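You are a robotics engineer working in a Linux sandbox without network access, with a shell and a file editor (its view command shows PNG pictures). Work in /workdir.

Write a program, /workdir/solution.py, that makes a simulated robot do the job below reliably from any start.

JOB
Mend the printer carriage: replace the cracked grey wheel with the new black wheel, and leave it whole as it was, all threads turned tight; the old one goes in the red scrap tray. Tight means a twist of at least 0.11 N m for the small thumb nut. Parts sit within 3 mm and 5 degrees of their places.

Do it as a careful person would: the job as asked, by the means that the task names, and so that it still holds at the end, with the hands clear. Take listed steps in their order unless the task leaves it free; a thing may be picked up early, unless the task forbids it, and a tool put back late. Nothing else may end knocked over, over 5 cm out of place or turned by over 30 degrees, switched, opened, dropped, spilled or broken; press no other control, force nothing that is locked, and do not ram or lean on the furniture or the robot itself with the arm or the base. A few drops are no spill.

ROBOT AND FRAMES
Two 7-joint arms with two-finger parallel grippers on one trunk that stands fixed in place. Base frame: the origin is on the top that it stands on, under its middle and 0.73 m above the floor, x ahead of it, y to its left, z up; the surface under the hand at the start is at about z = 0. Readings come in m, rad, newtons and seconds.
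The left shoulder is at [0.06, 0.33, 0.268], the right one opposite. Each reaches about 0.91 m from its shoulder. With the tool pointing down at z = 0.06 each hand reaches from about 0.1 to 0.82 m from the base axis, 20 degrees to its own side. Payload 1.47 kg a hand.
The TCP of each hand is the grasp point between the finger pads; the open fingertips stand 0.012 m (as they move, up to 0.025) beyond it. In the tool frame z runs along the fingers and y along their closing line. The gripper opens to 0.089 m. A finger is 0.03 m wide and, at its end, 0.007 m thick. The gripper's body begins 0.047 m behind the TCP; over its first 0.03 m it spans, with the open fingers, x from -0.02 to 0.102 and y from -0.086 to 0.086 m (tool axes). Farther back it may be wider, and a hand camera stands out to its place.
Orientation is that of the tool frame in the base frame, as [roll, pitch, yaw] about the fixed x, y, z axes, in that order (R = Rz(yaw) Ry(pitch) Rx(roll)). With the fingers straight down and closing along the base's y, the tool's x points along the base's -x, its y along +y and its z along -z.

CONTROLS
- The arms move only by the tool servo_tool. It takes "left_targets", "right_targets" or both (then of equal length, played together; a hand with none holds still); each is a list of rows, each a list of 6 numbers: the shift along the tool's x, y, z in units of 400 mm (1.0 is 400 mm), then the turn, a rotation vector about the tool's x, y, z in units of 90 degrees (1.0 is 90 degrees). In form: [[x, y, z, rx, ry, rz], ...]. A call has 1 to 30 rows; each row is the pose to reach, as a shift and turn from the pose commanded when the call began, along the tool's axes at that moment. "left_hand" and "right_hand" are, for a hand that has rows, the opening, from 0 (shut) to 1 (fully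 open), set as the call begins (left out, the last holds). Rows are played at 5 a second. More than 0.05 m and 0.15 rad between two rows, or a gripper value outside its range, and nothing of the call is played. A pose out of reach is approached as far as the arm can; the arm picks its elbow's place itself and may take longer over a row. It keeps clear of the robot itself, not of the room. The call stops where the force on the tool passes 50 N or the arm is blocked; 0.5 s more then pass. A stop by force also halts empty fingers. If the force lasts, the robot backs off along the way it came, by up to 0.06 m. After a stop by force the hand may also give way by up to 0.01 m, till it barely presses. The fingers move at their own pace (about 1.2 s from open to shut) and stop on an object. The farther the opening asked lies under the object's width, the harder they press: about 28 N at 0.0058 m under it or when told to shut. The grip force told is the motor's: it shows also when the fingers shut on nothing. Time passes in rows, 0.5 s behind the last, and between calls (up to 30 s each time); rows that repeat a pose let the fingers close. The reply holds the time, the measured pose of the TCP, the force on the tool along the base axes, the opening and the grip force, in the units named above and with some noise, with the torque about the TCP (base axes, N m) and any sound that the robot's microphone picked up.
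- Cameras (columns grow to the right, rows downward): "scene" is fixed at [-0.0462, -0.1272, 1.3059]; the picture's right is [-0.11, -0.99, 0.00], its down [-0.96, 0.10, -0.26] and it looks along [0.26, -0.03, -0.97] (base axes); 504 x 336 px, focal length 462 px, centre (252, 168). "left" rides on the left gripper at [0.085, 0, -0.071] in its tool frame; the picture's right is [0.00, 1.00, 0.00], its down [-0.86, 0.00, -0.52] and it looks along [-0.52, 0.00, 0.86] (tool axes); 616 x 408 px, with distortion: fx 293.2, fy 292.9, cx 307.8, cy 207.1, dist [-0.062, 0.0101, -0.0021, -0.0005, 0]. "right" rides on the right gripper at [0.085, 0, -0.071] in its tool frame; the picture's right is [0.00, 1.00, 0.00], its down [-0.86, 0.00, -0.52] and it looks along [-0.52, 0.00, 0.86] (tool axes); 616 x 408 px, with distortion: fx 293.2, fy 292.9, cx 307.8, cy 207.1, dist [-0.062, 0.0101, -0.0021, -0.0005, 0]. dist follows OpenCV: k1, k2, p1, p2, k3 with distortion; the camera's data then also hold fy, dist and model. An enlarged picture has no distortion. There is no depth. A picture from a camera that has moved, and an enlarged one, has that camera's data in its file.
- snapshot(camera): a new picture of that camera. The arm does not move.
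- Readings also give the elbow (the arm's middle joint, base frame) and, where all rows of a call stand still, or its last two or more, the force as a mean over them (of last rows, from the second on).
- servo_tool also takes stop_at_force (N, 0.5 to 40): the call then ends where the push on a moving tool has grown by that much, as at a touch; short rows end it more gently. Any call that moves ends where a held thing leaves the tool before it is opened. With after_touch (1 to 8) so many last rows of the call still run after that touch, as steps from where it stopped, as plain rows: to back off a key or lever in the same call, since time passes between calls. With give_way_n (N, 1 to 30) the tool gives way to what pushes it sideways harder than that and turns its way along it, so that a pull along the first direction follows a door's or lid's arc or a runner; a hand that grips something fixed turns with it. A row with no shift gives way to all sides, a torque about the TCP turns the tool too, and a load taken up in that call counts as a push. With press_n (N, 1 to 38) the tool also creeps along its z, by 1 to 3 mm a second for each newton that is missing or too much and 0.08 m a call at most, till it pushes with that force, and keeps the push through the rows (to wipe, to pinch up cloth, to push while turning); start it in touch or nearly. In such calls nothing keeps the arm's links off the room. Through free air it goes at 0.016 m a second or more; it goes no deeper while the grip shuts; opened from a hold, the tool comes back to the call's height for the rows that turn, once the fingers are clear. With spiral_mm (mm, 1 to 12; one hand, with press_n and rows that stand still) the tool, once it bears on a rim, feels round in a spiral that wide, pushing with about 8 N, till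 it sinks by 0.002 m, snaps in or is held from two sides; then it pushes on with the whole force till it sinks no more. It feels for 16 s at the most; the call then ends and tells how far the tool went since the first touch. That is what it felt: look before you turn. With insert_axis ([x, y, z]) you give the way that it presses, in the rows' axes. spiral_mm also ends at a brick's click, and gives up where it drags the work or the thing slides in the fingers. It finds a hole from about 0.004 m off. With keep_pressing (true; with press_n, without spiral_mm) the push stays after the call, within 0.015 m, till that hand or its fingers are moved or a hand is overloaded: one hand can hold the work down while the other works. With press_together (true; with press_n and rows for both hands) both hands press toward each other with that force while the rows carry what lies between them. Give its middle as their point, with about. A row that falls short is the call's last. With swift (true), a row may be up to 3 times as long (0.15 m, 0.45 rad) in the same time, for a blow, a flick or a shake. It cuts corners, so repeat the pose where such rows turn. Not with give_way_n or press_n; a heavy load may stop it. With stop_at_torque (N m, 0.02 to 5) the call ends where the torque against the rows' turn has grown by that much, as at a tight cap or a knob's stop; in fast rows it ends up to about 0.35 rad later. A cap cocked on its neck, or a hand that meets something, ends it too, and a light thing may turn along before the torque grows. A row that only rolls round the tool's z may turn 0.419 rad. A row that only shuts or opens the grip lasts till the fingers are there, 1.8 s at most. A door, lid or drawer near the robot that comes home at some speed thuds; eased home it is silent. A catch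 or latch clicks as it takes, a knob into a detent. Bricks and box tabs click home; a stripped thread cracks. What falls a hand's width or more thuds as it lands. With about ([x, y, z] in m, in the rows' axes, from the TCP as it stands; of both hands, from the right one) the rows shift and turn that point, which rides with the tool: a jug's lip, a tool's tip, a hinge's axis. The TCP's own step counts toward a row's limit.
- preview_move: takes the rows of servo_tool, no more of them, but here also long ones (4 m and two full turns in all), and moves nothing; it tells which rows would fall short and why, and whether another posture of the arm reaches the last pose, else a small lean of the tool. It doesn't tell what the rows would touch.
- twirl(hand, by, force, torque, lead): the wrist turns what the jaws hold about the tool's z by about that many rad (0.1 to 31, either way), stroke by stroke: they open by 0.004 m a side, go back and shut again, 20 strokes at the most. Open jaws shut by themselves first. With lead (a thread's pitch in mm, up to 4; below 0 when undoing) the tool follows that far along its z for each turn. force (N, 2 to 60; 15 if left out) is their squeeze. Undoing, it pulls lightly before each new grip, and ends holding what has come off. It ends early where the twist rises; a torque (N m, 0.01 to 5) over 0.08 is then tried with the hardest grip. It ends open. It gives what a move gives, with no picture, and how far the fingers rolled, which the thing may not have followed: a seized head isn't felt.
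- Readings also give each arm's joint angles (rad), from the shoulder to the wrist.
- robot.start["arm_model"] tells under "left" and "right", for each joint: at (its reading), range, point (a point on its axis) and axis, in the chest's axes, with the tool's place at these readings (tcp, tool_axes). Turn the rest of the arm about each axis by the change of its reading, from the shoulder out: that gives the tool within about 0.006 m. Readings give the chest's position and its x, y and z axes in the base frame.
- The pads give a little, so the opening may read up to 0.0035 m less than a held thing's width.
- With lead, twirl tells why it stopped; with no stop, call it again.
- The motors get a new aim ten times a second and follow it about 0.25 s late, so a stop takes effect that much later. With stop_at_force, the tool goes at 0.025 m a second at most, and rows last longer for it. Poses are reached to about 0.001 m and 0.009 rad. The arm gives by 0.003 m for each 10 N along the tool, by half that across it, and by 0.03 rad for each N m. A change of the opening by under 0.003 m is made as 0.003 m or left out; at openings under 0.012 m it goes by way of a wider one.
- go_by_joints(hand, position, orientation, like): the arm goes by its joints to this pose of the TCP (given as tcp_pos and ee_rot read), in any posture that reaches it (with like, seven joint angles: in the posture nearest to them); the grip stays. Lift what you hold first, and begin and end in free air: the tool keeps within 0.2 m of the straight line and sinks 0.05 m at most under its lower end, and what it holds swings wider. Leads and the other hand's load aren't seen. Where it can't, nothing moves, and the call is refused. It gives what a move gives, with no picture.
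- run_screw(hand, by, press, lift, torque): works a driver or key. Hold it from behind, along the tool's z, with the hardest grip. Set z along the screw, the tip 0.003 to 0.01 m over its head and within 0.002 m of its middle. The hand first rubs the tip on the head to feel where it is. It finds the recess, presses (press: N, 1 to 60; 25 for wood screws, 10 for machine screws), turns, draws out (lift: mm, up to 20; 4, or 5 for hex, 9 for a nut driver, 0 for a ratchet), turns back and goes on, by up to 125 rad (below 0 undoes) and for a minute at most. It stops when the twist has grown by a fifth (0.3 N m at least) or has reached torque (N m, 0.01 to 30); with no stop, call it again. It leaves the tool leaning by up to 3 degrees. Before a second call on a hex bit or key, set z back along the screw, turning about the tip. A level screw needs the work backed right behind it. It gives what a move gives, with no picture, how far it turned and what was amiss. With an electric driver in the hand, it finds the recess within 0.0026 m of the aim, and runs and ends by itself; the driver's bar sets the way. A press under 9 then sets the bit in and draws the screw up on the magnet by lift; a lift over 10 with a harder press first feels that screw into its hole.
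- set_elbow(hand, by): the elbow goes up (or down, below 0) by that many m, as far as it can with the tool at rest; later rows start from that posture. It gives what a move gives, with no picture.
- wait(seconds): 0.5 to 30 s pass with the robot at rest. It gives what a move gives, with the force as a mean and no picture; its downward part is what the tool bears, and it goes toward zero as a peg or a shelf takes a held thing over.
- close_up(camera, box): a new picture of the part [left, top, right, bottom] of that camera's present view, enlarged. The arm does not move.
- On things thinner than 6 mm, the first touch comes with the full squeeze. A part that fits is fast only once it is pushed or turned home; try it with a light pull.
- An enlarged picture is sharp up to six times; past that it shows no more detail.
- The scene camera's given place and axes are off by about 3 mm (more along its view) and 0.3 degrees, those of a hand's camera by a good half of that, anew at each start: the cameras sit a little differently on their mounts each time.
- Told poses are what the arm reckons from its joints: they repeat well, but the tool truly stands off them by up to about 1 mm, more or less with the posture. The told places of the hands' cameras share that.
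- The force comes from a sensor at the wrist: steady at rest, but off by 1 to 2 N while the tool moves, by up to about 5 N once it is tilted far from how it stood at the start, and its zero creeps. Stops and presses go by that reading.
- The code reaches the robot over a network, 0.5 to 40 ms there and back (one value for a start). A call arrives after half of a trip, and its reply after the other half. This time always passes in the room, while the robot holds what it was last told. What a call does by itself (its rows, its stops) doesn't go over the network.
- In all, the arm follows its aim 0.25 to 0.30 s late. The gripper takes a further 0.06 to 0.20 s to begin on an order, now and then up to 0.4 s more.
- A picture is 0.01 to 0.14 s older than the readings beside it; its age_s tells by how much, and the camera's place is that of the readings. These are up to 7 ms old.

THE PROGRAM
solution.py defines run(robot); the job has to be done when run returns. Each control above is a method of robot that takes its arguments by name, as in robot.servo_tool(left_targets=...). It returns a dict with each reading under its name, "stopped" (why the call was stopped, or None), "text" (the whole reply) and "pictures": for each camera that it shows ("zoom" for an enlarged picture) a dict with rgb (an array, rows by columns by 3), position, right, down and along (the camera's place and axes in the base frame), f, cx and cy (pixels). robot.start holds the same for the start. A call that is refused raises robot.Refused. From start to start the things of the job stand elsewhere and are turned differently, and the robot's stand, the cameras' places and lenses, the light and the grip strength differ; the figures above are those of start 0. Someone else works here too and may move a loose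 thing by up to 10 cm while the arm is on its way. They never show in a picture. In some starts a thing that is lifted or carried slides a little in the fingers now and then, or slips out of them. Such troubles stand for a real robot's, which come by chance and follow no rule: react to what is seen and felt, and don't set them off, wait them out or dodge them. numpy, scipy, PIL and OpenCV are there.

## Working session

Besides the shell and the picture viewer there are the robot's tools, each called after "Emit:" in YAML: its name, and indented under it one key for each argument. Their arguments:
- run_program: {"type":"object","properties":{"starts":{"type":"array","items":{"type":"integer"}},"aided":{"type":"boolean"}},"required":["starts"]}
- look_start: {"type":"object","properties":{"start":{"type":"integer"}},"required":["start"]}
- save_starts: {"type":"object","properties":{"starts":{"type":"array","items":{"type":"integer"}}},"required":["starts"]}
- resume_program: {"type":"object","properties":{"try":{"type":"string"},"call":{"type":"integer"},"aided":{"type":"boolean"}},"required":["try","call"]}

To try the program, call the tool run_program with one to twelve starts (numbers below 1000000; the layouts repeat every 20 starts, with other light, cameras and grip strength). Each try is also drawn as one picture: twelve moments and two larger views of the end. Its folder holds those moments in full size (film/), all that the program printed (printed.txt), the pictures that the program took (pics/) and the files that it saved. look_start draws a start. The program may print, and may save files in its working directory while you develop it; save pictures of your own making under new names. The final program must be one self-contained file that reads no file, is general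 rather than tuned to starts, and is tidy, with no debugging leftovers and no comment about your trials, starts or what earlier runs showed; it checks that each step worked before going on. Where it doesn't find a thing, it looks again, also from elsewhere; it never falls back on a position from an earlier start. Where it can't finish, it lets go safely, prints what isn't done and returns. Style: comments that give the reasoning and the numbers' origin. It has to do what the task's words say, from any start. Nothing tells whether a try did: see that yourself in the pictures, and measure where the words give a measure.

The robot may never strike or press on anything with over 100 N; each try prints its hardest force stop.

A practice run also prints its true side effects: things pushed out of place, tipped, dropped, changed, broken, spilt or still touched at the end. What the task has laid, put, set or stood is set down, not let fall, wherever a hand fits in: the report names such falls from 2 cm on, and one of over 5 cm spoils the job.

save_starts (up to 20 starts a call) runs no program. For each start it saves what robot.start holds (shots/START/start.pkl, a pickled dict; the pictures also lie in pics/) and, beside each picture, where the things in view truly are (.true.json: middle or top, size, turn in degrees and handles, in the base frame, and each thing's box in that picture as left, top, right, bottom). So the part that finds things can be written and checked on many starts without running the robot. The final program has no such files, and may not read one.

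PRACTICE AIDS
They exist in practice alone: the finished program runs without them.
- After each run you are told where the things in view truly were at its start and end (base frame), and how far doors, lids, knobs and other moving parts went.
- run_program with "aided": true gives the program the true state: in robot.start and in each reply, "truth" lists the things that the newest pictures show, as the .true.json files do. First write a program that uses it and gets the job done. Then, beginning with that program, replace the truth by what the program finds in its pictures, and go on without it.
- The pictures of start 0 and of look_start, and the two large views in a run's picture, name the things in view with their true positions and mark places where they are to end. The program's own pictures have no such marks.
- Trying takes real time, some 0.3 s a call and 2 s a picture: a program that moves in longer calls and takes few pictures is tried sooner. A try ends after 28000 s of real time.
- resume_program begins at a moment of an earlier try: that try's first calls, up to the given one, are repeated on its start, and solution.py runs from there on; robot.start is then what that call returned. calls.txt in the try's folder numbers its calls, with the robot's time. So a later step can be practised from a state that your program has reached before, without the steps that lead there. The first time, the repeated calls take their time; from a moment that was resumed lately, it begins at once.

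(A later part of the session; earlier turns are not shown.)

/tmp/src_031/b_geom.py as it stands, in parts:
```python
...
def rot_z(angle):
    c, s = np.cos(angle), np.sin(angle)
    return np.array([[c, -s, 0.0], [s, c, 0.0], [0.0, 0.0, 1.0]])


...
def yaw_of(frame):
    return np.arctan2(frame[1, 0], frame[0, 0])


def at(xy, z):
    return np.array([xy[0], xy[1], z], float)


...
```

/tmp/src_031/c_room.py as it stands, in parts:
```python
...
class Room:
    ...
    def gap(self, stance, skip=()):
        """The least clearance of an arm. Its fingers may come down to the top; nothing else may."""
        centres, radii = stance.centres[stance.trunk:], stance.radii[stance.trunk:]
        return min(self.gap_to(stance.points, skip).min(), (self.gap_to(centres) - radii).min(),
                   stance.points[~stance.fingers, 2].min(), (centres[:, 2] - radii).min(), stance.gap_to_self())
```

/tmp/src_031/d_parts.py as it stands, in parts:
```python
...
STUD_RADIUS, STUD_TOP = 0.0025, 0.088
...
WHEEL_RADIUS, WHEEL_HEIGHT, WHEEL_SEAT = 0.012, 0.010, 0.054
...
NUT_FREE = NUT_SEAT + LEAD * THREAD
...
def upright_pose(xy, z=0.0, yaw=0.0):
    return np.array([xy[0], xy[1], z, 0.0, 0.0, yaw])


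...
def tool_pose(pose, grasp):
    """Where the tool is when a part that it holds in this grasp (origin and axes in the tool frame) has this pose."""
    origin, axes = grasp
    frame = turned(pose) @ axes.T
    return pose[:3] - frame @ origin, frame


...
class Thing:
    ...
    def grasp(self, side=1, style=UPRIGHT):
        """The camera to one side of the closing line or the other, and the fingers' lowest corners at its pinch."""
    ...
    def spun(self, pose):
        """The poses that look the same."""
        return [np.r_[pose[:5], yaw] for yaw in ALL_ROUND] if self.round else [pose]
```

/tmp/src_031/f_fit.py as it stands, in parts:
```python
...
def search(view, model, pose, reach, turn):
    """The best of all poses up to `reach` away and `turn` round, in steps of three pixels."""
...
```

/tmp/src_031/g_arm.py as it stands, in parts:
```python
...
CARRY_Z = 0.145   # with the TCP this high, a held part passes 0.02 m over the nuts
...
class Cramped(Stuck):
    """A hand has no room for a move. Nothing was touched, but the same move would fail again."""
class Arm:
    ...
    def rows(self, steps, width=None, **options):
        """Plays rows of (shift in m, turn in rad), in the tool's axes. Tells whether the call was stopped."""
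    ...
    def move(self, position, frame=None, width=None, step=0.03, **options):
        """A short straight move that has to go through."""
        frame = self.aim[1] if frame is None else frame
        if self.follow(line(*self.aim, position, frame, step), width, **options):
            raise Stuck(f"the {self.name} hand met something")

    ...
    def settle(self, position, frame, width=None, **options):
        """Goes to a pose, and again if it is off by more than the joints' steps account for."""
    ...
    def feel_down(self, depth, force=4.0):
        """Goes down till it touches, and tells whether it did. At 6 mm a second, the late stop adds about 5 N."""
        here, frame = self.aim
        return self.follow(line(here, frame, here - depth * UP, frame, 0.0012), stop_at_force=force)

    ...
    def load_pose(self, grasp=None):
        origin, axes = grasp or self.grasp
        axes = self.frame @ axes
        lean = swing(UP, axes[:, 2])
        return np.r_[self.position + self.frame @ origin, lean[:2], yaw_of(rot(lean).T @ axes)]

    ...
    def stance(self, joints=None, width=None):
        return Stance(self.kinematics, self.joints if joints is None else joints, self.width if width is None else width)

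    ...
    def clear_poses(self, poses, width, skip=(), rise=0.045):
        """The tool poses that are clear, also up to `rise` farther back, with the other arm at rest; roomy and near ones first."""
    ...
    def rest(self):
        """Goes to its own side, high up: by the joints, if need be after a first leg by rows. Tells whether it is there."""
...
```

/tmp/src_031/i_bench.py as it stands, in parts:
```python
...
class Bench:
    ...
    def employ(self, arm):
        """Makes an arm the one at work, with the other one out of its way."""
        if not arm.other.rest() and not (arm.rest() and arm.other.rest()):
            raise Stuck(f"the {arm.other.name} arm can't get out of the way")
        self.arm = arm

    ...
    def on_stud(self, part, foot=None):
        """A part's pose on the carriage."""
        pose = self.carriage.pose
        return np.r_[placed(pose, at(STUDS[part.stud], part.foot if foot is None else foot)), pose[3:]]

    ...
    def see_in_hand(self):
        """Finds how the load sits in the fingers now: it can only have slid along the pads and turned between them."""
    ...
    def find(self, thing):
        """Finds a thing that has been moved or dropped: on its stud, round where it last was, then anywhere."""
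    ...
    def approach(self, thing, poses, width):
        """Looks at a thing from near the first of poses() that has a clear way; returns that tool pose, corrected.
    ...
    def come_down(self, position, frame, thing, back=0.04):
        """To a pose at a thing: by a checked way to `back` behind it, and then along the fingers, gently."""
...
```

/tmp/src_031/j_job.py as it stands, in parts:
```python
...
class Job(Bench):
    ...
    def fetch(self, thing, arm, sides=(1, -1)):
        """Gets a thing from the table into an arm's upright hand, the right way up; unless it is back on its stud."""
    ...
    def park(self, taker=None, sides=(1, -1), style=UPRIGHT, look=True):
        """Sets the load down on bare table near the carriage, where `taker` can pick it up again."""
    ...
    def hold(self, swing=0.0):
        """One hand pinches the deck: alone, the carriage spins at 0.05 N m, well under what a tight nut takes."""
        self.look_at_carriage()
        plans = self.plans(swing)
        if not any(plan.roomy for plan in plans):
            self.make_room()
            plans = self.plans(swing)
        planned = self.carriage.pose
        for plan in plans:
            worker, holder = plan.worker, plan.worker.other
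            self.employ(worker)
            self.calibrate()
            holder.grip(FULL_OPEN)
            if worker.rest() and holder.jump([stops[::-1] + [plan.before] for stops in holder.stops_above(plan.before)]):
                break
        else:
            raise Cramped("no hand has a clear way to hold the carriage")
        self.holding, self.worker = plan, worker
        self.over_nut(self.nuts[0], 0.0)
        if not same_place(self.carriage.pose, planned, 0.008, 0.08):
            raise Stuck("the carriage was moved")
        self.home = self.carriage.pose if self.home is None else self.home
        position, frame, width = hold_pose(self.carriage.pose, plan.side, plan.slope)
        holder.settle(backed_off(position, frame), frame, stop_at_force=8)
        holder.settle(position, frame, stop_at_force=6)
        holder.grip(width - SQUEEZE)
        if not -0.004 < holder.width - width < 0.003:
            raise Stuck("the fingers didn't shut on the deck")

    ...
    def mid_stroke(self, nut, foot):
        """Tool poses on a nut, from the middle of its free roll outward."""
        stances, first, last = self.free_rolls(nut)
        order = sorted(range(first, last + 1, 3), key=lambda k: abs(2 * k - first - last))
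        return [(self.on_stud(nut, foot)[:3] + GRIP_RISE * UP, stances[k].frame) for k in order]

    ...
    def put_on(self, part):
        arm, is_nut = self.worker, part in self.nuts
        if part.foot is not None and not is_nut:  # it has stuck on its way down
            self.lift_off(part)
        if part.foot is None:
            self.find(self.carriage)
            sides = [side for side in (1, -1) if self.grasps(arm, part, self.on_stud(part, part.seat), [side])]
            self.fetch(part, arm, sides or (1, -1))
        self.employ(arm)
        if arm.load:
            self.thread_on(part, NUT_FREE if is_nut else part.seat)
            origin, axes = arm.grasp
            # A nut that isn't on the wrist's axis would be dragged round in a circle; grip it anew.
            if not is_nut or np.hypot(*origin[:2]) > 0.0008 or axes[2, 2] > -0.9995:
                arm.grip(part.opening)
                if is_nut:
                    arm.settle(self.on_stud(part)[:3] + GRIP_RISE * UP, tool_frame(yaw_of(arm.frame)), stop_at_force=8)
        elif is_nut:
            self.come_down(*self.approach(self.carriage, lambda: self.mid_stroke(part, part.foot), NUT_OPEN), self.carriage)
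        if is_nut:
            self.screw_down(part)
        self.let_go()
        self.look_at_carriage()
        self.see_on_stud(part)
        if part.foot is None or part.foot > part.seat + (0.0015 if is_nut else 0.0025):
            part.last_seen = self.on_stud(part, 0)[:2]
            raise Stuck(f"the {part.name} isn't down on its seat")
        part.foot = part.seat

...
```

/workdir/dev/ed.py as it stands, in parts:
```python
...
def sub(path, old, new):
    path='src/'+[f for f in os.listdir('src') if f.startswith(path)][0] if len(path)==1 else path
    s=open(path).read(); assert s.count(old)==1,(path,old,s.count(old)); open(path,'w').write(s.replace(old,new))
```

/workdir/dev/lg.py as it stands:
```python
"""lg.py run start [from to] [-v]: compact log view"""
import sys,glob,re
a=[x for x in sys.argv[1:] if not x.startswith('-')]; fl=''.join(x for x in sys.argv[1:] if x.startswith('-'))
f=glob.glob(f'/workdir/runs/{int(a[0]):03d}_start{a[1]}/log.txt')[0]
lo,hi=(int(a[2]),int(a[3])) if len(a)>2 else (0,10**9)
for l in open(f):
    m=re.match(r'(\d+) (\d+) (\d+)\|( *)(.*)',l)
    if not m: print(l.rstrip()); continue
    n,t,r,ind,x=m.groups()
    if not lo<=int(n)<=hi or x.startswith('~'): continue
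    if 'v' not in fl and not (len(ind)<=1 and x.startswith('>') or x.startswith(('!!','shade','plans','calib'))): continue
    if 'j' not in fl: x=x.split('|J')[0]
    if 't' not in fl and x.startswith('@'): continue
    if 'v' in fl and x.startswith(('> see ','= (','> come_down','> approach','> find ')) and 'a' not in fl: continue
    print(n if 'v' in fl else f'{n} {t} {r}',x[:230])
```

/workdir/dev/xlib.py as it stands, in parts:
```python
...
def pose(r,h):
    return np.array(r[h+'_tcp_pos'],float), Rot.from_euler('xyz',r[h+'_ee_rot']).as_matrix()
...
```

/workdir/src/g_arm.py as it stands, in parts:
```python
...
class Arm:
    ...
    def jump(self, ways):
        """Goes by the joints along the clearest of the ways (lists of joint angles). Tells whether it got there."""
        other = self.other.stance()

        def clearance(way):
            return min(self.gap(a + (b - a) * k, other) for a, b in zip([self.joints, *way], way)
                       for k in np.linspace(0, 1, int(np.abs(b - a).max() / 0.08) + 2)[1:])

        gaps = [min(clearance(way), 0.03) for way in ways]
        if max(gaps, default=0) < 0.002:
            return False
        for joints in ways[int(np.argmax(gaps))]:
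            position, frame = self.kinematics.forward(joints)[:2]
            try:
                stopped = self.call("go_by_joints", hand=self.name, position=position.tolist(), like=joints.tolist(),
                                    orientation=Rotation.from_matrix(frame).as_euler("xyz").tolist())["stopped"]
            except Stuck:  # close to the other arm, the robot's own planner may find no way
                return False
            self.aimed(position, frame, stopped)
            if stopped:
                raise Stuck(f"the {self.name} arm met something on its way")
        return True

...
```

```bash
cd /workdir; cat src/f_fit.py
```

```text
# ----------------------------------------------------------------------------
# Close looks: outlines of the parts fitted to the edges in an enlarged picture
# ----------------------------------------------------------------------------

FAINT_EDGE = 3.0     # grey levels a pixel; the grain makes about 1
MOUNT_DOUBT = 0.003  # how far a hand's camera may sit off its told place along its view


def circle(xy, z, radius):
    """An outline is an array of points, each with the direction of the edge there."""
    turn = np.linspace(0, 2 * np.pi, max(20, int(5000 * radius)), endpoint=False)
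    outward = np.c_[np.cos(turn), np.sin(turn), 0 * turn]
    return np.stack([at(xy, z) + radius * outward, np.cross(UP, outward)], 1)


def polygon(corners, z):
    edges = []
    for a, b in zip(corners, np.roll(corners, -1, 0)):
        length = np.linalg.norm(b - a)
        edges += [(at(a + (b - a) * k / length, z), at((b - a) / length, 0))
                  for k in np.arange(0.002, length - 0.0015, 0.0015)]
    return np.array(edges)


class Model:
    """An outline in a thing's own frame, with upright cylinders (xy, radius, foot, top) that can hide parts of it."""

    def __init__(self, outlines, cylinders=()):
        self.outline, self.cylinders = np.concatenate(outlines), cylinders
        low, high = self.outline[:, 0].min(0), self.outline[:, 0].max(0)
        self.middle = (low + high) / 2

    def seen(self, view, pose):
        """The part of the outline that the view can show."""
        points = self.outline[:, 0]
        to_eye = (view.origin - pose[:3]) @ turned(pose) - points
        free = np.ones(len(points), bool)
        for xy, radius, foot, top in self.cylinders:
            for z in np.linspace(foot, top, 4):
                share = (z - points[:, 2]) / to_eye[:, 2]
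                passing = points[:, :2] + to_eye[:, :2] * share[:, None]
                free &= (z < points[:, 2] + 0.003) | (np.linalg.norm(passing - xy, axis=1) > radius + 0.0005)
        points = placed(pose, points)
        free &= view.inside(view.project(points), 4)
        # The hand's fingers and what they hold: does the line of sight cross one of their boxes?
        local, eye = (points - view.position) @ view.frame, (view.origin - view.position) @ view.frame
        sight = np.where(np.abs(eye - local) < 1e-9, 1e-9, eye - local)
        for low, high in view.hiders:
            entry, leave = np.sort([(low - local) / sight, (high - local) / sight], axis=0)
            free &= np.maximum(entry.max(1), 0.02) > leave.min(1)
        return self.outline[free]


class SideModel(Model):
    """A round part on its side, as barrels (radius, from y, to y). Their flanks and the near halves of their rims show."""

    def __init__(self, barrels):
        self.barrels, self.axis = barrels, barrels[0][0] * UP
        super().__init__(self.facing(UP))

    def facing(self, eye):
        turn, outlines = rot([0, np.arctan2(eye[0], eye[2]), 0]) @ rot([-np.pi / 2, 0, 0]), []
        for radius, first, last in self.barrels:  # drawn round z, with the eye toward -y
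            rims = np.concatenate([circle((0, 0), end, radius - 0.0003) for end in (first, last)])
            flanks = [((x, 0, z), UP) for x in (-radius, radius) for z in np.arange(first + 0.001, last - 0.0005, 0.001)]
            outlines += [rims[rims[:, 0, 1] < -0.2 * radius], np.array(flanks)]
        return [outline @ turn.T + [self.axis, np.zeros(3)] for outline in outlines]

    def seen(self, view, pose):
        return Model(self.facing((view.origin - pose[:3]) @ turned(pose) - self.axis)).seen(view, pose)


def drawn(view, outline, pose):
    """The outline's pixels and its normals in the picture."""
    points, directions = placed(pose, outline[:, 0]), outline[:, 1] @ turned(pose).T
    pixels = view.project(points)
    along = view.project(points + 1e-4 * directions) - pixels
    return pixels, along[:, ::-1] * [1, -1] / np.maximum(np.linalg.norm(along, axis=1), 1e-9)[:, None]


@functools.lru_cache(8)
def gradients(view):
    """Per colour; the square root lifts the edges of the dark parts."""
    lifted = cv2.GaussianBlur(np.sqrt(view.rgb.astype(np.float32) * 255 + 800), (0, 0), 1.3)
    return cv2.Sobel(lifted, -1, 1, 0, scale=0.125), cv2.Sobel(lifted, -1, 0, 1, scale=0.125)


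def edge_strength(view, pixels, normals):
    """How much more the colour changes across the outline than along it. Pixels: tries by points by 2."""
    gx, gy = (cv2.remap(g, pixels.astype(np.float32), None, cv2.INTER_LINEAR) for g in gradients(view))
    nx, ny = normals[:, :1], normals[:, 1:]
    return np.sqrt(np.maximum(((gx * nx + gy * ny) ** 2 - (gx * ny - gy * nx) ** 2).sum(-1), 0))


def search(view, model, pose, reach, turn):
    """The best of all poses up to `reach` away and `turn` round, in steps of three pixels."""
    outline = model.seen(view, pose)
    if len(outline) < 10:
        return pose
    outline = outline[::max(1, len(outline) // 130)]
    middle, lever = placed(pose, model.middle), np.abs(outline[:, 0] - model.middle).max()
    step = 3 * np.linalg.norm(middle - view.origin) / view.focal[0]
    ticks = np.arange(-np.ceil(reach / step), np.ceil(reach / step) + 1) * step
    shifts = np.array([(x, y, 0.0) for x in ticks for y in ticks])[:30000]
    best = (-1.0, pose)
    for yaw in np.linspace(-turn, turn, 2 * int(np.ceil(turn * min(lever, 0.02) / step)) + 1):
        trial = pose + [0, 0, 0, 0, 0, yaw]
        trial[:3] = middle - turned(trial) @ model.middle
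        points = placed(trial, outline[:, 0])
        strength = edge_strength(view, view.project(points + shifts[:, None]), drawn(view, outline, trial)[1])
        scores = (strength / (strength + FAINT_EDGE)).mean(1)
        if scores.max() > best[0]:
            best = (scores.max(), trial + np.r_[shifts[np.argmax(scores)], 0, 0, 0])
    return best[1]


def nearest_edges(view, outline, pose, span):
    """For each point of the outline: the edge up to `span` pixels across it, the normal, and a weight."""
    pixels, normals = drawn(view, outline, pose)
    offsets = np.arange(-span, span + 0.1, 0.5)
    strength = edge_strength(view, pixels + offsets[:, None, None] * normals, normals)
    peak = (strength[1:-1] >= strength[:-2]) & (strength[1:-1] > strength[2:])
    rating = peak * strength[1:-1] / (strength[1:-1] + FAINT_EDGE) * np.exp(-(offsets[1:-1, None] / span) ** 2)
    k, i = np.argmax(rating, 0) + 1, np.arange(len(pixels))
    before, top, after = strength[k - 1, i], strength[k, i], strength[k + 1, i]
    offset = offsets[k] + 0.25 * np.clip((after - before) / np.maximum(2 * top - before - after, 1e-6), -1, 1)
    return pixels + offset[:, None] * normals, normals, (rating.max(0) > 0) * ramp(top, 0.5 * FAINT_EDGE, 2 * FAINT_EDGE)


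def misfit(view, outline, pose, edges):
    """Pixels between outline and edges. Those beyond a pixel or so count ever less: they belong to something else."""
    found, normals, weights = edges
    off = ((view.project(placed(pose, outline[:, 0])) - found) * normals).sum(1)
    return np.sqrt(weights) * np.sign(off) * np.sqrt(np.log1p(off ** 2))


def fit(view, model, pose, free, reach=0.0, turn=0.0):
    """The pose that fits the picture, and the share of the outline that then lies on edges.

    `free` says how far each of the six numbers may be expected to stray; 0 keeps it.
    """
    pose = search(view, model, pose, reach, turn) if reach else np.array(pose, float)
    guess, loose = pose.copy(), np.flatnonzero(free)
    spread = np.eye(6)[loose] * free
    for span in (7, 4, 3):
        outline = model.seen(view, pose)
        if len(outline) < 10:
            return pose, 0.0
        edges = nearest_edges(view, outline, pose, span)
        # Neighbouring points err together, so ten of them count as one reading good to a pixel.
        steps = least_squares(lambda x: np.r_[0.3 * misfit(view, outline, guess + x @ spread, edges), x],
                              (pose - guess)[loose] / np.array(free)[loose], max_nfev=20).x
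        pose = guess + steps @ spread
    found, _, weights = nearest_edges(view, outline, pose, 3)
    close = np.linalg.norm(found - drawn(view, outline, pose)[0], axis=1) < 1.6
    return pose, float((close & (weights > 0.3)).sum() / max(len(outline), 0.4 * len(model.outline)))


def fit_level(view, model, pose, turn, doubt):
    """Fits a thing that stands at the pose's height, up to 0.012 m from it and `turn` round.

    A camera that is off along its view, by about `doubt`, shows the thing too large or too small. So the fit may
    leave that height, and is then taken back to it along the line of sight.
    """
    found, support = fit(view, model, pose, (0.01, 0.01, doubt, 0, 0, turn), 0.012, turn)
    sight = placed(found, model.middle) - view.origin
    found[:3] += sight * (pose[2] - found[2]) / sight[2]
    return found, support


def calibrate(views, model, poses):
    """The camera's error on its mount, from one thing seen at several rolls of the wrist; and that thing's pose.

    A thing that stands still seems to go round with the wrist by just that error.
    """
    poses = [fit(view, model, pose, (0.003, 0.003, MOUNT_DOUBT, 0, 0, 0.02))[0] for view, pose in zip(views, poses)]
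    outlines = [model.seen(view, pose) for view, pose in zip(views, poses)]
    edges = [nearest_edges(view, outline, pose, 3) for view, outline, pose in zip(views, outlines, poses)]
    guess = upright_pose(np.mean(poses, axis=0), 0.0, poses[0][5])
    # The mounts are good to 0.002 m across and 0.2 degrees, and the table is at z = 0 within the arm's 0.001 m.
    spread = np.r_[0.002, 0.002, MOUNT_DOUBT, [0.0035] * 3, 0.01, 0.01, 0.001, 0.004, 0.004, 0.1]

    def residuals(x):
        error, pose = (x * spread)[:6], guess + (x * spread)[6:]
        return np.concatenate([x] + [0.3 * misfit(v.mounted(error), o, pose, e) for v, o, e in zip(views, outlines, edges)])

    def offsets(x):
        error, pose = (x * spread)[:6], guess + (x * spread)[6:]
        return np.concatenate([x] + [0.1 * e[2] * ((drawn(v.mounted(error), o, pose)[0] - e[0]) * e[1]).sum(1)
                                     for v, o, e in zip(views, outlines, edges)])

    steps = least_squares(residuals, least_squares(offsets, np.zeros(12)).x).x * spread
    return steps[:6], guess + steps[6:]


def nut_outlines(xy=(0, 0), foot=0.0):
    """The top's rim, just inside the knurl, and the bore's chamfer."""
    return [circle(xy, foot + NUT_HEIGHT, radius) for radius in (0.0107, 0.00365)]


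def wheel_outlines(xy=(0, 0), foot=0.0):
    """The bearing's two bright rings, and the edge of the tyre's flat side."""
    return [circle(xy, foot + WHEEL_HEIGHT, radius) for radius in (0.00355, 0.00465, 0.00675, 0.00755, 0.0098)]


def plate_outlines(foot=0.0):
    top = foot + PLATE_HEIGHT
    return [polygon(PLATE_OUTLINE, top)] + [circle(xy, top, 0.0037) for xy in STUDS]


def carriage_model(wheels, plate, nuts):
    """The carriage with the wheels (three flags), the plate and the nuts (three heights or None) that are on it."""
    corners = DECK_MIDDLE + (DECK_HALF - 0.0004) * np.array([[-1, -1], [1, -1], [1, 1], [-1, 1]])
    outlines, cylinders = [polygon(corners, DECK_Z + 0.002)], []
    for xy, wheel, nut in zip(STUDS, wheels, nuts):
        cylinders.append((xy, STUD_RADIUS, WHEEL_SEAT, STUD_TOP))
        if wheel:
            cylinders.append((xy, WHEEL_RADIUS, WHEEL_SEAT, WHEEL_SEAT + WHEEL_HEIGHT))
        if nut is None:
            outlines.append(circle(xy, STUD_TOP, 0.0015))
        else:
            outlines += nut_outlines(xy, nut)
            cylinders.append((xy, NUT_RADIUS, nut, nut + NUT_HEIGHT))
        if not plate:
            outlines += wheel_outlines(xy, WHEEL_SEAT) if wheel else [circle(xy, WHEEL_SEAT, 0.006)]
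    if plate:
        outlines += plate_outlines(PLATE_SEAT)
        spine = [(0, y) for y in np.linspace(0, 0.043, 6)] + [(x, 0.043) for x in np.linspace(-0.028, 0.028, 8)]
        cylinders += [(np.array(xy), 0.01, PLATE_SEAT, PLATE_SEAT + PLATE_HEIGHT) for xy in spine]
    return Model(outlines, cylinders)


def brightness(view, points):
    pixels = view.project(points).astype(np.float32)[None]
    return cv2.remap(view.rgb.mean(-1).astype(np.float32), pixels, None, cv2.INTER_LINEAR)[0]


def tyre_shade(view, pose):
    """A wheel's bevel against its bright ring. Glare lights up a black tyre's flat side, but never all its bevel."""
    bevel = brightness(view, pose[:3] + circle((0, 0), WHEEL_HEIGHT - 0.001, 0.011)[:, 0])
    ring = brightness(view, pose[:3] + circle((0, 0), WHEEL_HEIGHT, 0.00715)[:, 0])
    return float(np.percentile(bevel, 40) / max(np.median(ring), 1.0))
```

```bash
cd /workdir; cat > dev/wj.py <<'E'
"""wj.py RUN...: heights (mm under the stud's top, by the TCP) at which the pushes stopped"""
import glob,re,sys
for f in sorted(sum((glob.glob(f'/workdir/runs/{a}*/log.txt') for a in sys.argv[1:]),[])):
    Ls=open(f).read().split('\n'); row=[]
    for i,l in enumerate(Ls):
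        if '> thread_on' in l:
            k=re.search(r'thread_on +(\w+ \w+)',l)[1].split()[-1][0]; out=[]; z0=None
            for m in Ls[i+1:i+200]:
                x=m.split('|',1)[1].strip() if '|' in m else m
                if re.match(r'> (let_go|screw_down|run_nut)',x): break
                g=re.search(r'force=([\d.]+) n=\d+ P [-\d.]+,[-\d.]+,([\d.]+)',x)
                if not g: continue
                if g[1]=='6' and z0 is None: z0=float(g[2])-2
                if g[1] in('4.0','10.0') and 'stopped' in x and z0: out.append(('!' if g[1]=='10.0' else '')+f'{z0-float(g[2]):.1f}')
            row.append(k+'['+' '.join(out)+']')
    print(f[14:25],' '.join(row))
E
python dev/wj.py 028 029 030 031
```

```text
028_start34 
029_start41 w[33.3] p[22.3] n[6.5] n[0.9 0.8 1.5 0.5 6.1] n[1.5 1.1 1.4 1.2 6.6]
029_start43 
029_start44 w[33.2] p[22.4] n[6.1] n[5.9] n[5.7]
029_start45 w[1.6 0.4 33.9] p[2.5] n[6.9] n[2.0] n[1.9]
029_start46 
029_start47 w[1.5 0.3 1.7 34.1] p[23.1] n[5.9] n[1.7 0.8 1.5 5.7] n[5.5]
029_start50 w[0.9 1.7 1.5 0.8 0.8 0.8 0.4] w[33.6] p[22.5] n[7.4] n[5.4] n[] n[] n[] n[]
029_start56 w[33.8] p[23.4] n[1.9] n[1.5 0.6 6.0] n[7.0]
030_start43 w[32.9] p[23.3] n[1.2 0.0 5.5] n[7.0] n[2.0 1.1 6.2]
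030_start44 
030_start46 w[]
030_start47 w[34.1] p[23.3] n[2.2 !3.7 2.2] n[2.4] n[6.3]
030_start48 w[33.2] p[22.8] n[2.1 1.5 6.4] n[5.2] n[1.6 1.0 6.2]
030_start50 w[1.7 1.2 33.7] p[2.5] n[2.3 1.6 6.8] n[1.5 2.1] n[1.6 0.7 6.2]
030_start57 w[32.7] p[23.0] n[1.0 0.6 1.1 0.4 2.6] n[1.4 1.4 6.1] n[1.9]
030_start58 w[33.1] p[23.1] n[6.3] n[7.0] n[6.2]
031_start44 w[1.4 1.3 1.6 1.3 33.9] p[23.5] n[1.5 1.9 !2.4 1.9] n[] n[7.2]
031_start46 
031_start51 w[2.1 2.4 1.1 2.0 2.5 1.8 1.9] w[32.5] p[22.5]
031_start52 w[32.9] p[22.6] n[1.6 1.4 7.0] n[7.1] n[2.9]
031_start53 w[11.3 !32.8] p[23.3] n[6.7] n[6.7] n[1.8 0.8 6.4]
031_start54 w[1.2 1.2 1.2 1.4 1.8 1.5 1.6] w[33.3] p[23.3] n[1.4 0.7 0.7 0.9 2.0] n[5.7] n[2.1]
031_start55 w[33.3] p[] n[5.8] n[1.9 0.6 6.4] n[0.9 0.0 1.7 1.5 0.9]
031_start59 w[31.2 !31.2 -1.5 -0.7 -2.2 31.2 !31.2 -1.9 -1.7] w[-0.3 -1.4 0.2 -1.0 0.3 -0.6 -0.2] w[32.4] p[22.8] n[6.7] n[6.5] n[6.2]
```

```bash
cd /workdir; python dev/lg.py 031 59 334 362 -v -t | cut -c1-150 | grep -v '^350 fit' | head -60; ls runs/031_start54/*.pkl | tr '\n' ' '; cat dev/ck.sh
```

```text
334 # se r force=8 hand=0.404 n=3 P 380.8,-173.7,87.9 15 F 0.0,0.4,0.2 T -0.01 w 0.0357  
335 @ clos r he 305,-195,44/-78 wh 380,-173,5/-35 wh 331,-161,59/-78 wh 342,-215,59/-78 pl 299,42,6/-45 nu 299,-60,7/87 nu 241,-80,7/126 nu 361,-40,7/
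335 fit 380.1,-174.0,0.0 0.0 d -1.3,0.2,0.0,0.0,0.0,0.0 s 0.98
336 # se r force=8 n=1 P 380.9,-173.7,88.2 15 F 0.1,0.3,0.0 T -0.01 w 0.0357  
337 # se r force=8 n=1 P 380.2,-174.1,63.4 15 F 0.1,0.2,0.3 T 0.0 w 0.0357  
338 # se r force=8 n=2 P 380.7,-173.5,31.7 15 F -0.3,0.3,0.1 T -0.01 w 0.0357  
339 # se r force=8 n=1 P 379.5,-174.5,28.2 15 F 0.0,0.4,0.0 T -0.01 w 0.0357  
340 # se r force=8 n=1 P 380.5,-173.8,28.2 15 F -0.1,0.3,-0.2 T -0.01 w 0.0357  
340 > grab  black wheel [ 0.3801 -0.174   0.      0.      0.      0.    ]
341 # se r hand=0.202 n=1 P 380.5,-173.9,28.2 15 F -0.1,0.3,-0.0 T -0.01 w 0.0239  
342 # se r n=2 P 379.5,-174.2,67.9 15 F -0.1,0.5,-0.2 T -0.01 w 0.0239  
342 = True
342 > thread_on  black wheel 0.0540
343 # se r n=3 P 379.0,-173.9,169.7 15 F -0.2,0.5,-0.5 T 0.0 w 0.0239  
344 # se r n=3 P 290.0,-207.2,169.9 30 F 0.3,0.4,0.0 T -0.01 w 0.0239  
345 @ clos r he 305,-195,44/-78 wh 290,-207,147/-21 wh 331,-161,59/-78 wh 342,-215,59/-78 pl 299,42,6/-45 nu 299,-60,7/87 nu 241,-80,7/126 nu 361,-40,
345 fit 294.4,-197.6,-0.0 -77.9 d -0.0,-0.9,-0.0,0.0,0.0,10.6 s 0.82
346 # se r n=1 P 294.8,-196.8,169.2 30 F -0.3,0.1,-0.2 T -0.02 w 0.0239  
347 # se r n=2 P 295.0,-197.9,128.4 30 F -0.4,0.6,-0.2 T 0.0 w 0.0239  
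348 # se r force=8 n=1 P 294.9,-197.7,128.7 30 F -0.3,0.6,-0.2 T 0.0 w 0.0239  
349 # se r force=8 n=1 P 294.9,-197.7,128.7 30 F -0.3,0.6,-0.3 T 0.0 w 0.0239  
349 > see_in_hand 
350 @ clos r he 305,-195,44/-78 wh 295,-198,106/-20 wh 331,-161,59/-78 wh 342,-215,59/-78 pl 299,42,6/-45 nu 299,-60,7/87 nu 241,-80,7/126 nu 361,-40,
350 = True
351 # se r force=6 n=1 P 293.1,-197.6,115.3 30 F -0.2,0.5,-0.2 T 0.0 w 0.0239  
352 # se r force=6 n=1 P 293.9,-197.0,115.5 30 F -0.4,0.5,-0.2 T -0.01 w 0.0239  
353 # se r force=4.0 n=20 P 293.8,-197.3,92.7 30 F 0.0,0.3,-0.3 T -0.01 w 0.0239  
354 # se r force=4.0 n=12 P 294.2,-196.9,82.1 30 F -0.2,0.2,0.7 T -0.01 w 0.0239 stopped in row 12 (right hand): the force on the tool changed by as m
355 # se r force=10.0 n=4 P 294.2,-196.8,82.1 30 F -0.1,0.5,0.4 T 0.0 w 0.0239 stopped in row 4 (right hand): the force on the tool changed by as much
356 # se r n=9 P 292.7,-197.7,115.5 30 F 0.2,0.1,-0.6 T -0.01 w 0.0239  
357 # se r force=6 n=1 P 294.7,-197.3,115.4 30 F 0.0,0.1,-0.2 T -0.01 w 0.0239  
358 # se r force=4.0 n=20 P 294.8,-197.3,114.8 30 F -0.2,0.5,-0.4 T -0.01 w 0.0239 stopped in row 3 (right hand): the force on the tool changed by as 
359 # se r n=1 P 294.2,-196.8,115.9 30 F -0.1,0.4,-0.2 T -0.02 w 0.0239  
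360 # se r force=6 n=1 P 291.7,-197.5,116.1 30 F 0.1,0.4,-0.2 T -0.01 w 0.0239  
361 # se r force=6 n=1 P 292.0,-197.3,116.2 30 F 0.1,0.4,-0.2 T 0.0 w 0.0239  
362 # se r force=4.0 n=20 P 292.5,-197.4,114.0 30 F -0.4,0.1,-0.1 T -0.01 w 0.0239 stopped in row 5 (right hand): the force on the tool changed by as 
runs/031_start54/ck0.pkl runs/031_start54/ck157.pkl runs/031_start54/ck196.pkl runs/031_start54/ck236.pkl runs/031_start54/ck276.pkl runs/031_start54/ck298.pkl runs/031_start54/ck302.pkl runs/031_start54/ck328.pkl runs/031_start54/ck407.pkl runs/031_start54/ck436.pkl runs/031_start54/ck48.pkl runs/031_start54/ck494.pkl runs/031_start54/ck540.pkl runs/031_start54/ck591.pkl runs/031_start54/ck646.pkl runs/031_start54/ck665.pkl #!/bin/bash
# ck.sh runs/xxx/ckN.pkl : appends the checkpoint to solution.py
python -c "import base64,zlib,sys;print('CK=%r'%base64.b64encode(zlib.compress(open('$1','rb').read())).decode())" >> /workdir/solution.py
```

```bash
cd /workdir; cat > dev/wk.py <<'E'
"""see_in_hand: first fit and chosen fit against the truth"""
import glob,re,sys
import numpy as np
n=0
for f in sorted(sum((glob.glob(f'/workdir/runs/{a}*/log.txt') for a in sys.argv[1:]),[])):
    Ls=open(f).read().split('\n'); part=None
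    for i,l in enumerate(Ls):
        g=re.search(r'> (thread_on|grab) +(\w+ \w+)',l)
        if g: part=g[2].split()[-1]
        if '> see_in_hand' in l:
            n+=1; F=[]
            for m in Ls[i+2:i+40]:
                g=re.search(r'fit ([-\d.,]+) (\S+) d ([-\d.,]+) s ([\d.]+)',m)
                if not g: break
                F.append((np.array(eval(g[1])),np.array(eval(g[3])),float(g[4])))
            if len(F)<2: continue
            guess=F[0][0]-F[0][1][:3]
            k=int(np.argmax([s-0.015*np.linalg.norm(p-guess) for p,d,s in F]))
            key={'wheel':'(?:wh|GW)','nut':'nu','plate':'pl'}[part]; h={'wheel':5,'nut':7,'plate':6}[part]
            T=[np.array(eval(t))-[0,0,h] for t in re.findall(key+r' ([-\d,]+)/',Ls[i+1])]
            t=min(T,key=lambda t:np.linalg.norm(t-guess)) if T else guess*np.nan
            e=lambda p:(','.join(f'{x:.1f}' for x in p-t)) if part!='plate' else f'z{(p-t)[2]:.1f}'
            tilt=re.findall(r'/t[\d.]+',Ls[i+1])
            print(f[14:25],l.split()[0],part[0],'guess',e(guess),'| first',e(F[0][0]),F[0][2],'| chosen',k,'of',len(F),*( [e(F[k][0]),F[k][2]] if k else []),*tilt)
print(n)
E
python dev/wk.py 029 030 031
```

```text
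029_start44 303 p guess z0.0 | first z0.1 0.6 | chosen 21 of 28 z2.3 0.67
029_start44 383 p guess z1.5 | first z1.5 0.71 | chosen 0 of 28
029_start50 465 n guess 0.1,0.6,3.2 | first 0.2,1.1,2.3 0.76 | chosen 7 of 8 -2.0,0.3,0.4 0.93 /t2
029_start50 545 n guess -0.1,-0.1,-4.2 | first -1.7,0.0,-4.1 0.78 | chosen 0 of 28 /t90
029_start56 286 p guess z-0.4 | first z0.6 0.78 | chosen 0 of 28
030_start50 386 p guess z4.4 | first z4.3 0.5 | chosen 11 of 12 z3.9 0.87 /t8
030_start58 440 p guess z0.6 | first z0.6 0.74 | chosen 0 of 28
031_start44 388 p guess z0.0 | first z0.0 0.79 | chosen 1 of 2 z-0.1 0.81
031_start51 452 p guess z0.7 | first z0.4 0.75 | chosen 0 of 28
031_start52 279 p guess z0.3 | first z1.1 0.69 | chosen 2 of 3 z2.0 0.86 /t3
031_start59 349 w guess -0.5,0.1,-0.5 | first -0.3,-0.7,0.1 0.7 | chosen 21 of 28 1.1,0.1,1.6 0.75
031_start59 403 w guess 0.1,0.1,1.4 | first 0.1,-1.0,1.1 0.8 | chosen 0 of 28
031_start59 431 w guess -0.5,-0.7,2.5 | first -1.0,-0.8,1.6 0.74 | chosen 9 of 28 0.8,-0.3,0.0 0.78
031_start59 488 w guess -0.2,-0.3,-0.8 | first 0.2,-1.1,0.0 0.7 | chosen 21 of 28 1.5,-0.7,1.2 0.77
209
```

```bash
cd /workdir; cat dev/ed.py; python - <<'E'
exec(open('/workdir/dev/ed.py').read())
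sub('g','''        other = self.other.stance()

        def clearance(way):
            return min(self.gap(a + (b - a) * k, other) for a, b in zip([self.joints, *way], way)
                       for k in np.linspace(0, 1, int(np.abs(b - a).max() / 0.08) + 2)[1:])
''','''        other = self.other.stance()
        now = self.gap(self.joints, other)

        def clearance(way):
            gaps = np.array([self.gap(a + (b - a) * k, other) for a, b in zip([self.joints, *way], way)
                             for k in np.linspace(0, 1, int(np.abs(b - a).max() / 0.08) + 2)[1:]])
            # The elbow may have strayed close to the mast; a way out of there only has to get no tighter.
            leaving = np.logical_and.accumulate((now - 0.001 < gaps) & (gaps < 0.002))
            return gaps[min(leaving.sum(), len(gaps) - 1):].min()
''')
sub('j','''                break
        else:
            raise Cramped("no hand has a clear way to hold the carriage")''','''                break
            holder.rest()  # it may have got half way, in a posture that suits no other work
        else:
            raise Cramped("no hand has a clear way to hold the carriage")''')
sub('j','''        if part.foot is None:
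            self.find(self.carriage)
            sides =''','''        elif part.foot is None:
            self.find(self.carriage)
            sides =''')
E
grep -n "def put_on" -A14 src/j_job.py
cat > dev/x_ins.py <<'E'

def experiment(j):
    arm=j.worker
    for part,foot in ((j.new,WHEEL_SEAT),(j.nuts[0],NUT_FREE)):
        j.fetch(part,arm); j.employ(arm)
        def poses():
            if part in j.nuts: return j.mid_stroke(part,foot)
            return arm.clear_poses([tool_pose(p,arm.grasp) for p in part.spun(j.on_stud(part,foot))],part.opening,[j.carriage])
        k=0
        for off in (0.0008,0.0016,0.0026):
          for rep in range(2):
            for S in 'ABC':
                k+=1
                _,frame=j.approach(j.carriage,poses,part.opening); yaw=yaw_of(frame@arm.grasp[1]); c0=j.carriage.pose.copy()
                j.come_down(*tool_pose(upright_pose(j.on_stud(part,0),STUD_TOP+0.012,yaw),arm.grasp),j.carriage,0.0)
                if k%6==1: j.see_in_hand()
                yaw=arm.load_pose()[5]; above=j.on_stud(part,STUD_TOP+0.002); n=off*rot_z(rep*2.2+off*1500)[:,0]
                p,f=tool_pose(upright_pose(above[:3]+n,above[2],yaw),arm.grasp); arm.settle(p,f,stop_at_force=6)
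                D=lambda:round((STUD_TOP-(arm.load_pose()[2]-j.carriage.pose[2]))*1000,1)
                t0=_S['clock']; res=[]
                if S=='A':
                    for F in (4.0,10.0,10.0):
                        arm.feel_down(0.008,F); res.append(D())
                        if res[-1]>4: break
                elif S=='B':
                    arm.feel_down(0.008,4.0); res.append(D())
                    if res[-1]<4:
                        arm.rows([[0,0,0,0,0,-0.08*i] for i in range(1,9)],press_n=5); arm.aim=arm.position,arm.frame; res.append(D())
                else:
                    arm.rows([np.zeros(6)]*3,press_n=8,spiral_mm=3); arm.aim=arm.position,arm.frame; res.append(D())
                    res.append([l for l in arm.readings['text'].split('\n') if not l.startswith(('left_','right_','chest','clock'))][0][:170])
                side=((arm.position-p)[:2]*1000).round(1)
                print(part.name[-5:],S,off*1000,res,'side',side,'t',round(_S['clock']-t0,1),'c',(c0[:2]*1000).round(1),flush=True)
                arm.move(at(arm.position,p[2]+0.002),step=0.004); arm.move(at(arm.position,CARRY_Z))
        j.park()
E
dev/build.sh 9 'lambda s:s' dev/x_ins.py; dev/ck.sh runs/031_start54/ck328.pkl
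```

```text
import os
os.chdir('/workdir')
def sub(path, old, new):
    path='src/'+[f for f in os.listdir('src') if f.startswith(path)][0] if len(path)==1 else path
    s=open(path).read(); assert s.count(old)==1,(path,old,s.count(old)); open(path,'w').write(s.replace(old,new))
544:    def put_on(self, part):
545-        arm, is_nut = self.worker, part in self.nuts
546-        if part.foot is not None and not is_nut:  # it has stuck on its way down
547-            self.lift_off(part)
548-        elif part.foot is None:
549-            self.find(self.carriage)
550-            sides = [side for side in (1, -1) if self.grasps(arm, part, self.on_stud(part, part.seat), [side])]
551-            self.fetch(part, arm, sides or (1, -1))
552-        self.employ(arm)
553-        if arm.load:
554-            self.thread_on(part, NUT_FREE if is_nut else part.seat)
555-            origin, axes = arm.grasp
556-            # A nut that isn't on the wrist's axis would be dragged round in a circle; grip it anew.
557-            if not is_nut or np.hypot(*origin[:2]) > 0.0008 or axes[2, 2] > -0.9995:
558-                arm.grip(part.opening)
2436 solution.py
```

Emit:
resume_program:
  try: "031_start54"
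  call: 328
  aided: true

```text
start 54: the program ran to its end; ended at 1199 s after 472 calls; force stops 0; side effects: none; picture: runs/032_start54/film.png
truly, at the start (base frame, m): print head middle [0.135, -0.117, 0.044], turned -90.0 degrees; black wheel middle [0.331, -0.233, 0.005], turned 70.0 degrees; black wheel middle [0.167, -0.089, 0.059], turned -90.0 degrees; back plate middle [0.146, -0.117, 0.07], turned -90.0 degrees; small thumb nut middle [0.124, -0.117, 0.084], turned -90.0 degrees; small thumb nut middle [0.167, -0.089, 0.084], turned -90.0 degrees; small thumb nut middle [0.167, -0.145, 0.084], turned -90.0 degrees; cracked grey wheel middle [0.124, -0.117, 0.059], turned -90.0 degrees; red scrap tray top [0.369, -0.141, 0.004], turned -97.0 degrees; red scrap tray middle [0.369, -0.141, 0.012], turned -97.0 degrees; leaflet middle [0.559, -0.252, 0.133], turned -94.0 degrees; resin pawn middle [0.37, 0.17, 0.022], turned -180.0 degrees; resin bishop middle [0.445, 0.17, 0.028], turned -180.0 degrees; corner post middle [0.305, 0.195, 0.035], turned -90.0 degrees; corner post middle [0.24, 0.195, 0.035], turned -90.0 degrees; resin rook middle [0.425, 0.245, 0.025], turned -180.0 degrees
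truly, at the end (base frame, m): print head middle [0.156, -0.077, 0.044], turned -16.0 degrees; spacer middle [0.152, -0.088, 0.05], turned -36.0 degrees; black wheel middle [0.182, 0.06, 0.005], turned -124.0 degrees; black wheel middle [0.138, -0.039, 0.059], turned -7.0 degrees; spacer middle [0.191, -0.054, 0.05], turned 10.0 degrees; black wheel middle [0.191, -0.054, 0.059], turned -9.0 degrees; back plate middle [0.362, 0.08, 0.006], turned -60.0 degrees; small thumb nut middle [0.279, -0.058, 0.007], turned 42.0 degrees; small thumb nut middle [0.261, 0.059, 0.007], turned 152.0 degrees; small thumb nut middle [0.262, -0.18, 0.007], turned 108.0 degrees; cracked grey wheel middle [0.369, -0.142, 0.009], turned -63.0 degrees; red scrap tray top [0.369, -0.141, 0.004], turned -97.0 degrees; red scrap tray middle [0.369, -0.141, 0.012], turned -97.0 degrees; resin pawn middle [0.37, 0.17, 0.022], turned -180.0 degrees; corner post middle [0.305, 0.195, 0.035], turned -90.0 degrees; corner post middle [0.24, 0.195, 0.035], turned -90.0 degrees
truly, parts that move: brown flat box left back ear turns from 90 (shut) to 0 (open) degrees: 0 at the start, 0 to 0 on the way, 0 at the end; brown flat box left side turns from 90 (shut) to 0 (open) degrees: 0 at the start, 0 to 0 on the way, 0 at the end
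1.571]"] side [-0.8  3.7] t 19.3 c [158.9 -76.8]
wheel A 2.6 [np.float64(0.0), np.float64(7.7)] side [-0.1 -0.5] t 3.4 c [158.  -76.4]
wheel B 2.6 [np.float64(-0.1), np.float64(-0.1)] side [-0.3  0.7] t 3.7 c [155.7 -79.3]
wheel C 2.6 [np.float64(33.6), "right joints allow a turn about the tool's z of: [6.283, -1.047]"] side [-0.5 -0.6] t 4.4 c [155.4 -79. ]
wheel A 2.6 [np.float64(-0.1), np.float64(0.0), np.float64(0.1)] side [0.5 1. ] t 4.5 c [153.1 -81.1]
wheel B 2.6 [np.float64(0.0), np.float64(0.0)] side [0.6 1.7] t 3.7 c [153.3 -81.5]
wheel C 2.6 [np.float64(33.8), "right joints allow a turn about the tool's z of: [6.283, -1.047]"] side [-2.  -0.3] t 5.3 c [153.  -81.3]
nut 1 A 0.8 [np.float64(2.2), np.float64(6.7)] side [0.  0.4] t 3.8 c [153.9 -82.7]
nut 1 B 0.8 [np.float64(1.8), np.float64(6.6)] side [0.8 1.4] t 3.7 c [153.7 -83.6]
nut 1 C 0.8 [np.float64(7.4), "right joints allow a turn about the tool's z of: [4.014, -3.665]"] side [1.2 2.3] t 17.6 c [153.8 -83.3]
nut 1 A 0.8 [np.float64(5.7)] side [ 0.7 -0.1] t 2.0 c [153.2 -82.5]
nut 1 B 0.8 [np.float64(6.3)] side [0.1 0.3] t 1.9 c [153.3 -83. ]
nut 1 C 0.8 [np.float64(8.2), "right joints allow a turn about the tool's z of: [4.014, -3.665]"] side [-0.3  2.6] t 17.8 c [152.4 -83.3]
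nut 1 A 1.6 [np.float64(1.3), np.float64(1.8), np.float64(2.0)] side [-0.1  1.2] t 5.0 c [150.4 -82.9]
nut 1 B 1.6 [np.float64(1.9), np.float64(8.1)] side [0.9 1.9] t 4.0 c [150.3 -82.9]
nut 1 C 1.6 [np.float64(8.4), "right joints allow a turn about the tool's z of: [4.189, -3.665]"] side [-3.  -0.5] t 4.7 c [149.3 -82. ]
nut 1 A 1.6 [np.float64(5.9)] side [-0.1  0.1] t 1.9 c [148.  -78.5]
nut 1 B 1.6 [np.float64(6.2)] side [0.  0.3] t 2.0 c [147.9 -78.6]
nut 1 C 1.6 [np.float64(8.9), "right joints allow a turn about the tool's z of: [4.014, -3.665]"] side [3.4 2.7] t 17.7 c [147.8 -79. ]
nut 1 A 2.6 [np.float64(0.8), np.float64(6.3)] side [0.5 0. ] t 3.6 c [149.3 -80.1]
nut 1 B 2.6 [np.float64(1.1), np.float64(6.2)] side [0.9 1.8] t 4.0 c [146.4 -81.8]
nut 1 C 2.6 [np.float64(7.2), "right joints allow a turn about the tool's z of: [4.014, -3.665]"] side [2.8 2.4] t 17.7 c [144.5 -83.4]
nut 1 A 2.6 [np.float64(1.5), np.float64(7.2)] side [0.4 0.5] t 3.5 c [144.3 -85.5]
nut 1 B 2.6 [np.float64(1.0), np.float64(1.1)] side [0.8 1.7] t 3.8 c [146.8 -86.5]
nut 1 C 2.6 [np.float64(7.9), "right joints allow a turn about the tool's z of: [4.014, -3.665]"] side [3.4 2. ] t 17.8 c [146.5 -86.7]
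calls 800 clock 1198.8 real 2313
```

```bash
cd /workdir; sed -e 's/np.float64//g' -e 's/, "right joints[^"]*"//' runs/032_start54/printed.txt | head -20; grep -m3 'mm=3' runs/032_start54/log.txt | cut -c1-520; grep 'mm=3' runs/032_start54/log.txt | sed -E 's/.* w [0-9.]+ //; s/\|J.*//' | cut -c1-260
```

```text
wheel A 0.8 [(0.3), (1.5), (8.8)] side [ 0.4 -0.2] t 5.0 c [170.2 -78.6]
wheel B 0.8 [(0.8), (7.4)] side [0.5 0.5] t 3.7 c [170.4 -78.1]
wheel C 0.8 [(33.3)] side [-0.6  0.6] t 4.4 c [170.3 -77.5]
wheel A 0.8 [(1.0), (1.8), (9.9)] side [-0.2  0.1] t 5.2 c [169.6 -76. ]
wheel B 0.8 [(0.9), (10.0)] side [-0.   0.5] t 3.8 c [168.  -75.9]
wheel C 0.8 [(33.1)] side [-0.2  0.8] t 4.5 c [166.4 -75.8]
wheel A 1.6 [(0.4), (0.9), (1.0)] side [0.9 0.5] t 4.7 c [164.5 -75. ]
wheel B 1.6 [(0.3), (13.9)] side [-0.5 -0.4] t 3.6 c [164.4 -74.2]
wheel C 1.6 [(33.4)] side [-0.4 -2. ] t 6.1 c [162.4 -74.1]
wheel A 1.6 [(6.5)] side [-0.1  0.3] t 2.0 c [160.4 -74.4]
wheel B 1.6 [(6.0)] side [-0.4 -0.2] t 2.0 c [160.1 -75.4]
wheel C 1.6 [(33.6)] side [-0.8  3.7] t 19.3 c [158.9 -76.8]
wheel A 2.6 [(0.0), (7.7)] side [-0.1 -0.5] t 3.4 c [158.  -76.4]
wheel B 2.6 [(-0.1), (-0.1)] side [-0.3  0.7] t 3.7 c [155.7 -79.3]
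wheel C 2.6 [(33.6)] side [-0.5 -0.6] t 4.4 c [155.4 -79. ]
wheel A 2.6 [(-0.1), (0.0), (0.1)] side [0.5 1. ] t 4.5 c [153.1 -81.1]
wheel B 2.6 [(0.0), (0.0)] side [0.6 1.7] t 3.7 c [153.3 -81.5]
wheel C 2.6 [(33.8)] side [-2.  -0.3] t 5.3 c [153.  -81.3]
nut 1 A 0.8 [(2.2), (6.7)] side [0.  0.4] t 3.8 c [153.9 -82.7]
nut 1 B 0.8 [(1.8), (6.6)] side [0.8 1.4] t 3.7 c [153.7 -83.6]
372 648 1456| # se r n=8 mm=3 n=3 P 170.9,-76.6,82.1 135 F -0.3,-0.5,3.0 T -0.01 w 0.0236 the right tool went since the first touch: [-0.0012, -0.0005, -0.032] stopped in row 3 (right hand): it sank and bears again, or is held from two sides; the commanded pose is now the measured one |J 1.03,-0.41,0.14,2.91,0.10,0.63,-1.27
408 689 1519| # se r n=8 mm=3 n=3 P 166.5,-75.2,82.3 164 F -0.2,-0.6,3.2 T -0.01 w 0.0236 the right tool went since the first touch: [-0.0008, 0.0, -0.0322] stopped in row 3 (right hand): it sank and bears again, or is held from two sides; the commanded pose is now the measured one |J 1.13,-0.40,0.04,2.90,0.05,0.64,-1.74
446 732 1588| # se r n=8 mm=3 n=3 P 163.0,-74.6,81.7 -165 F -0.6,-0.1,4.6 T -0.01 w 0.0236 the right tool went since the first touch: [-0.0002, -0.0029, -0.0337] stopped in row 3 (right hand): it sank and bears again, or is held from two sides; the commanded pose is now the measured one |J 1.23,-0.39,-0.07,2.89,0.01,0.66,-2.24
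the right tool went since the first touch: [-0.0012, -0.0005, -0.032] stopped in row 3 (right hand): it sank and bears again, or is held from two sides; the commanded pose is now the measured one 
the right tool went since the first touch: [-0.0008, 0.0, -0.0322] stopped in row 3 (right hand): it sank and bears again, or is held from two sides; the commanded pose is now the measured one 
the right tool went since the first touch: [-0.0002, -0.0029, -0.0337] stopped in row 3 (right hand): it sank and bears again, or is held from two sides; the commanded pose is now the measured one 
the right tool went since the first touch: [0.0001, 0.0033, -0.0001] 
the right tool went since the first touch: [-0.0016, -0.0021, -0.0322] stopped in row 3 (right hand): it sank and bears again, or is held from two sides; the commanded pose is now the measured one 
the right tool went since the first touch: [-0.0025, -0.0008, -0.0335] stopped in row 3 (right hand): it sank and bears again, or is held from two sides; the commanded pose is now the measured one 
the right tool went since the first touch: [0.0011, 0.0027, -0.0007] 
the right tool went since the first touch: [0.0001, 0.003, -0.0009] 
the right tool went since the first touch: [-0.003, -0.0013, -0.0064] stopped in row 3 (right hand): it sank and bears again, or is held from two sides; the commanded pose is now the measured one 
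the right tool went since the first touch: [0.003, 0.0007, -0.0007] 
the right tool went since the first touch: [0.0027, 0.0012, -0.0007] 
the right tool went since the first touch: [0.0031, 0.0004, -0.0006] 
```

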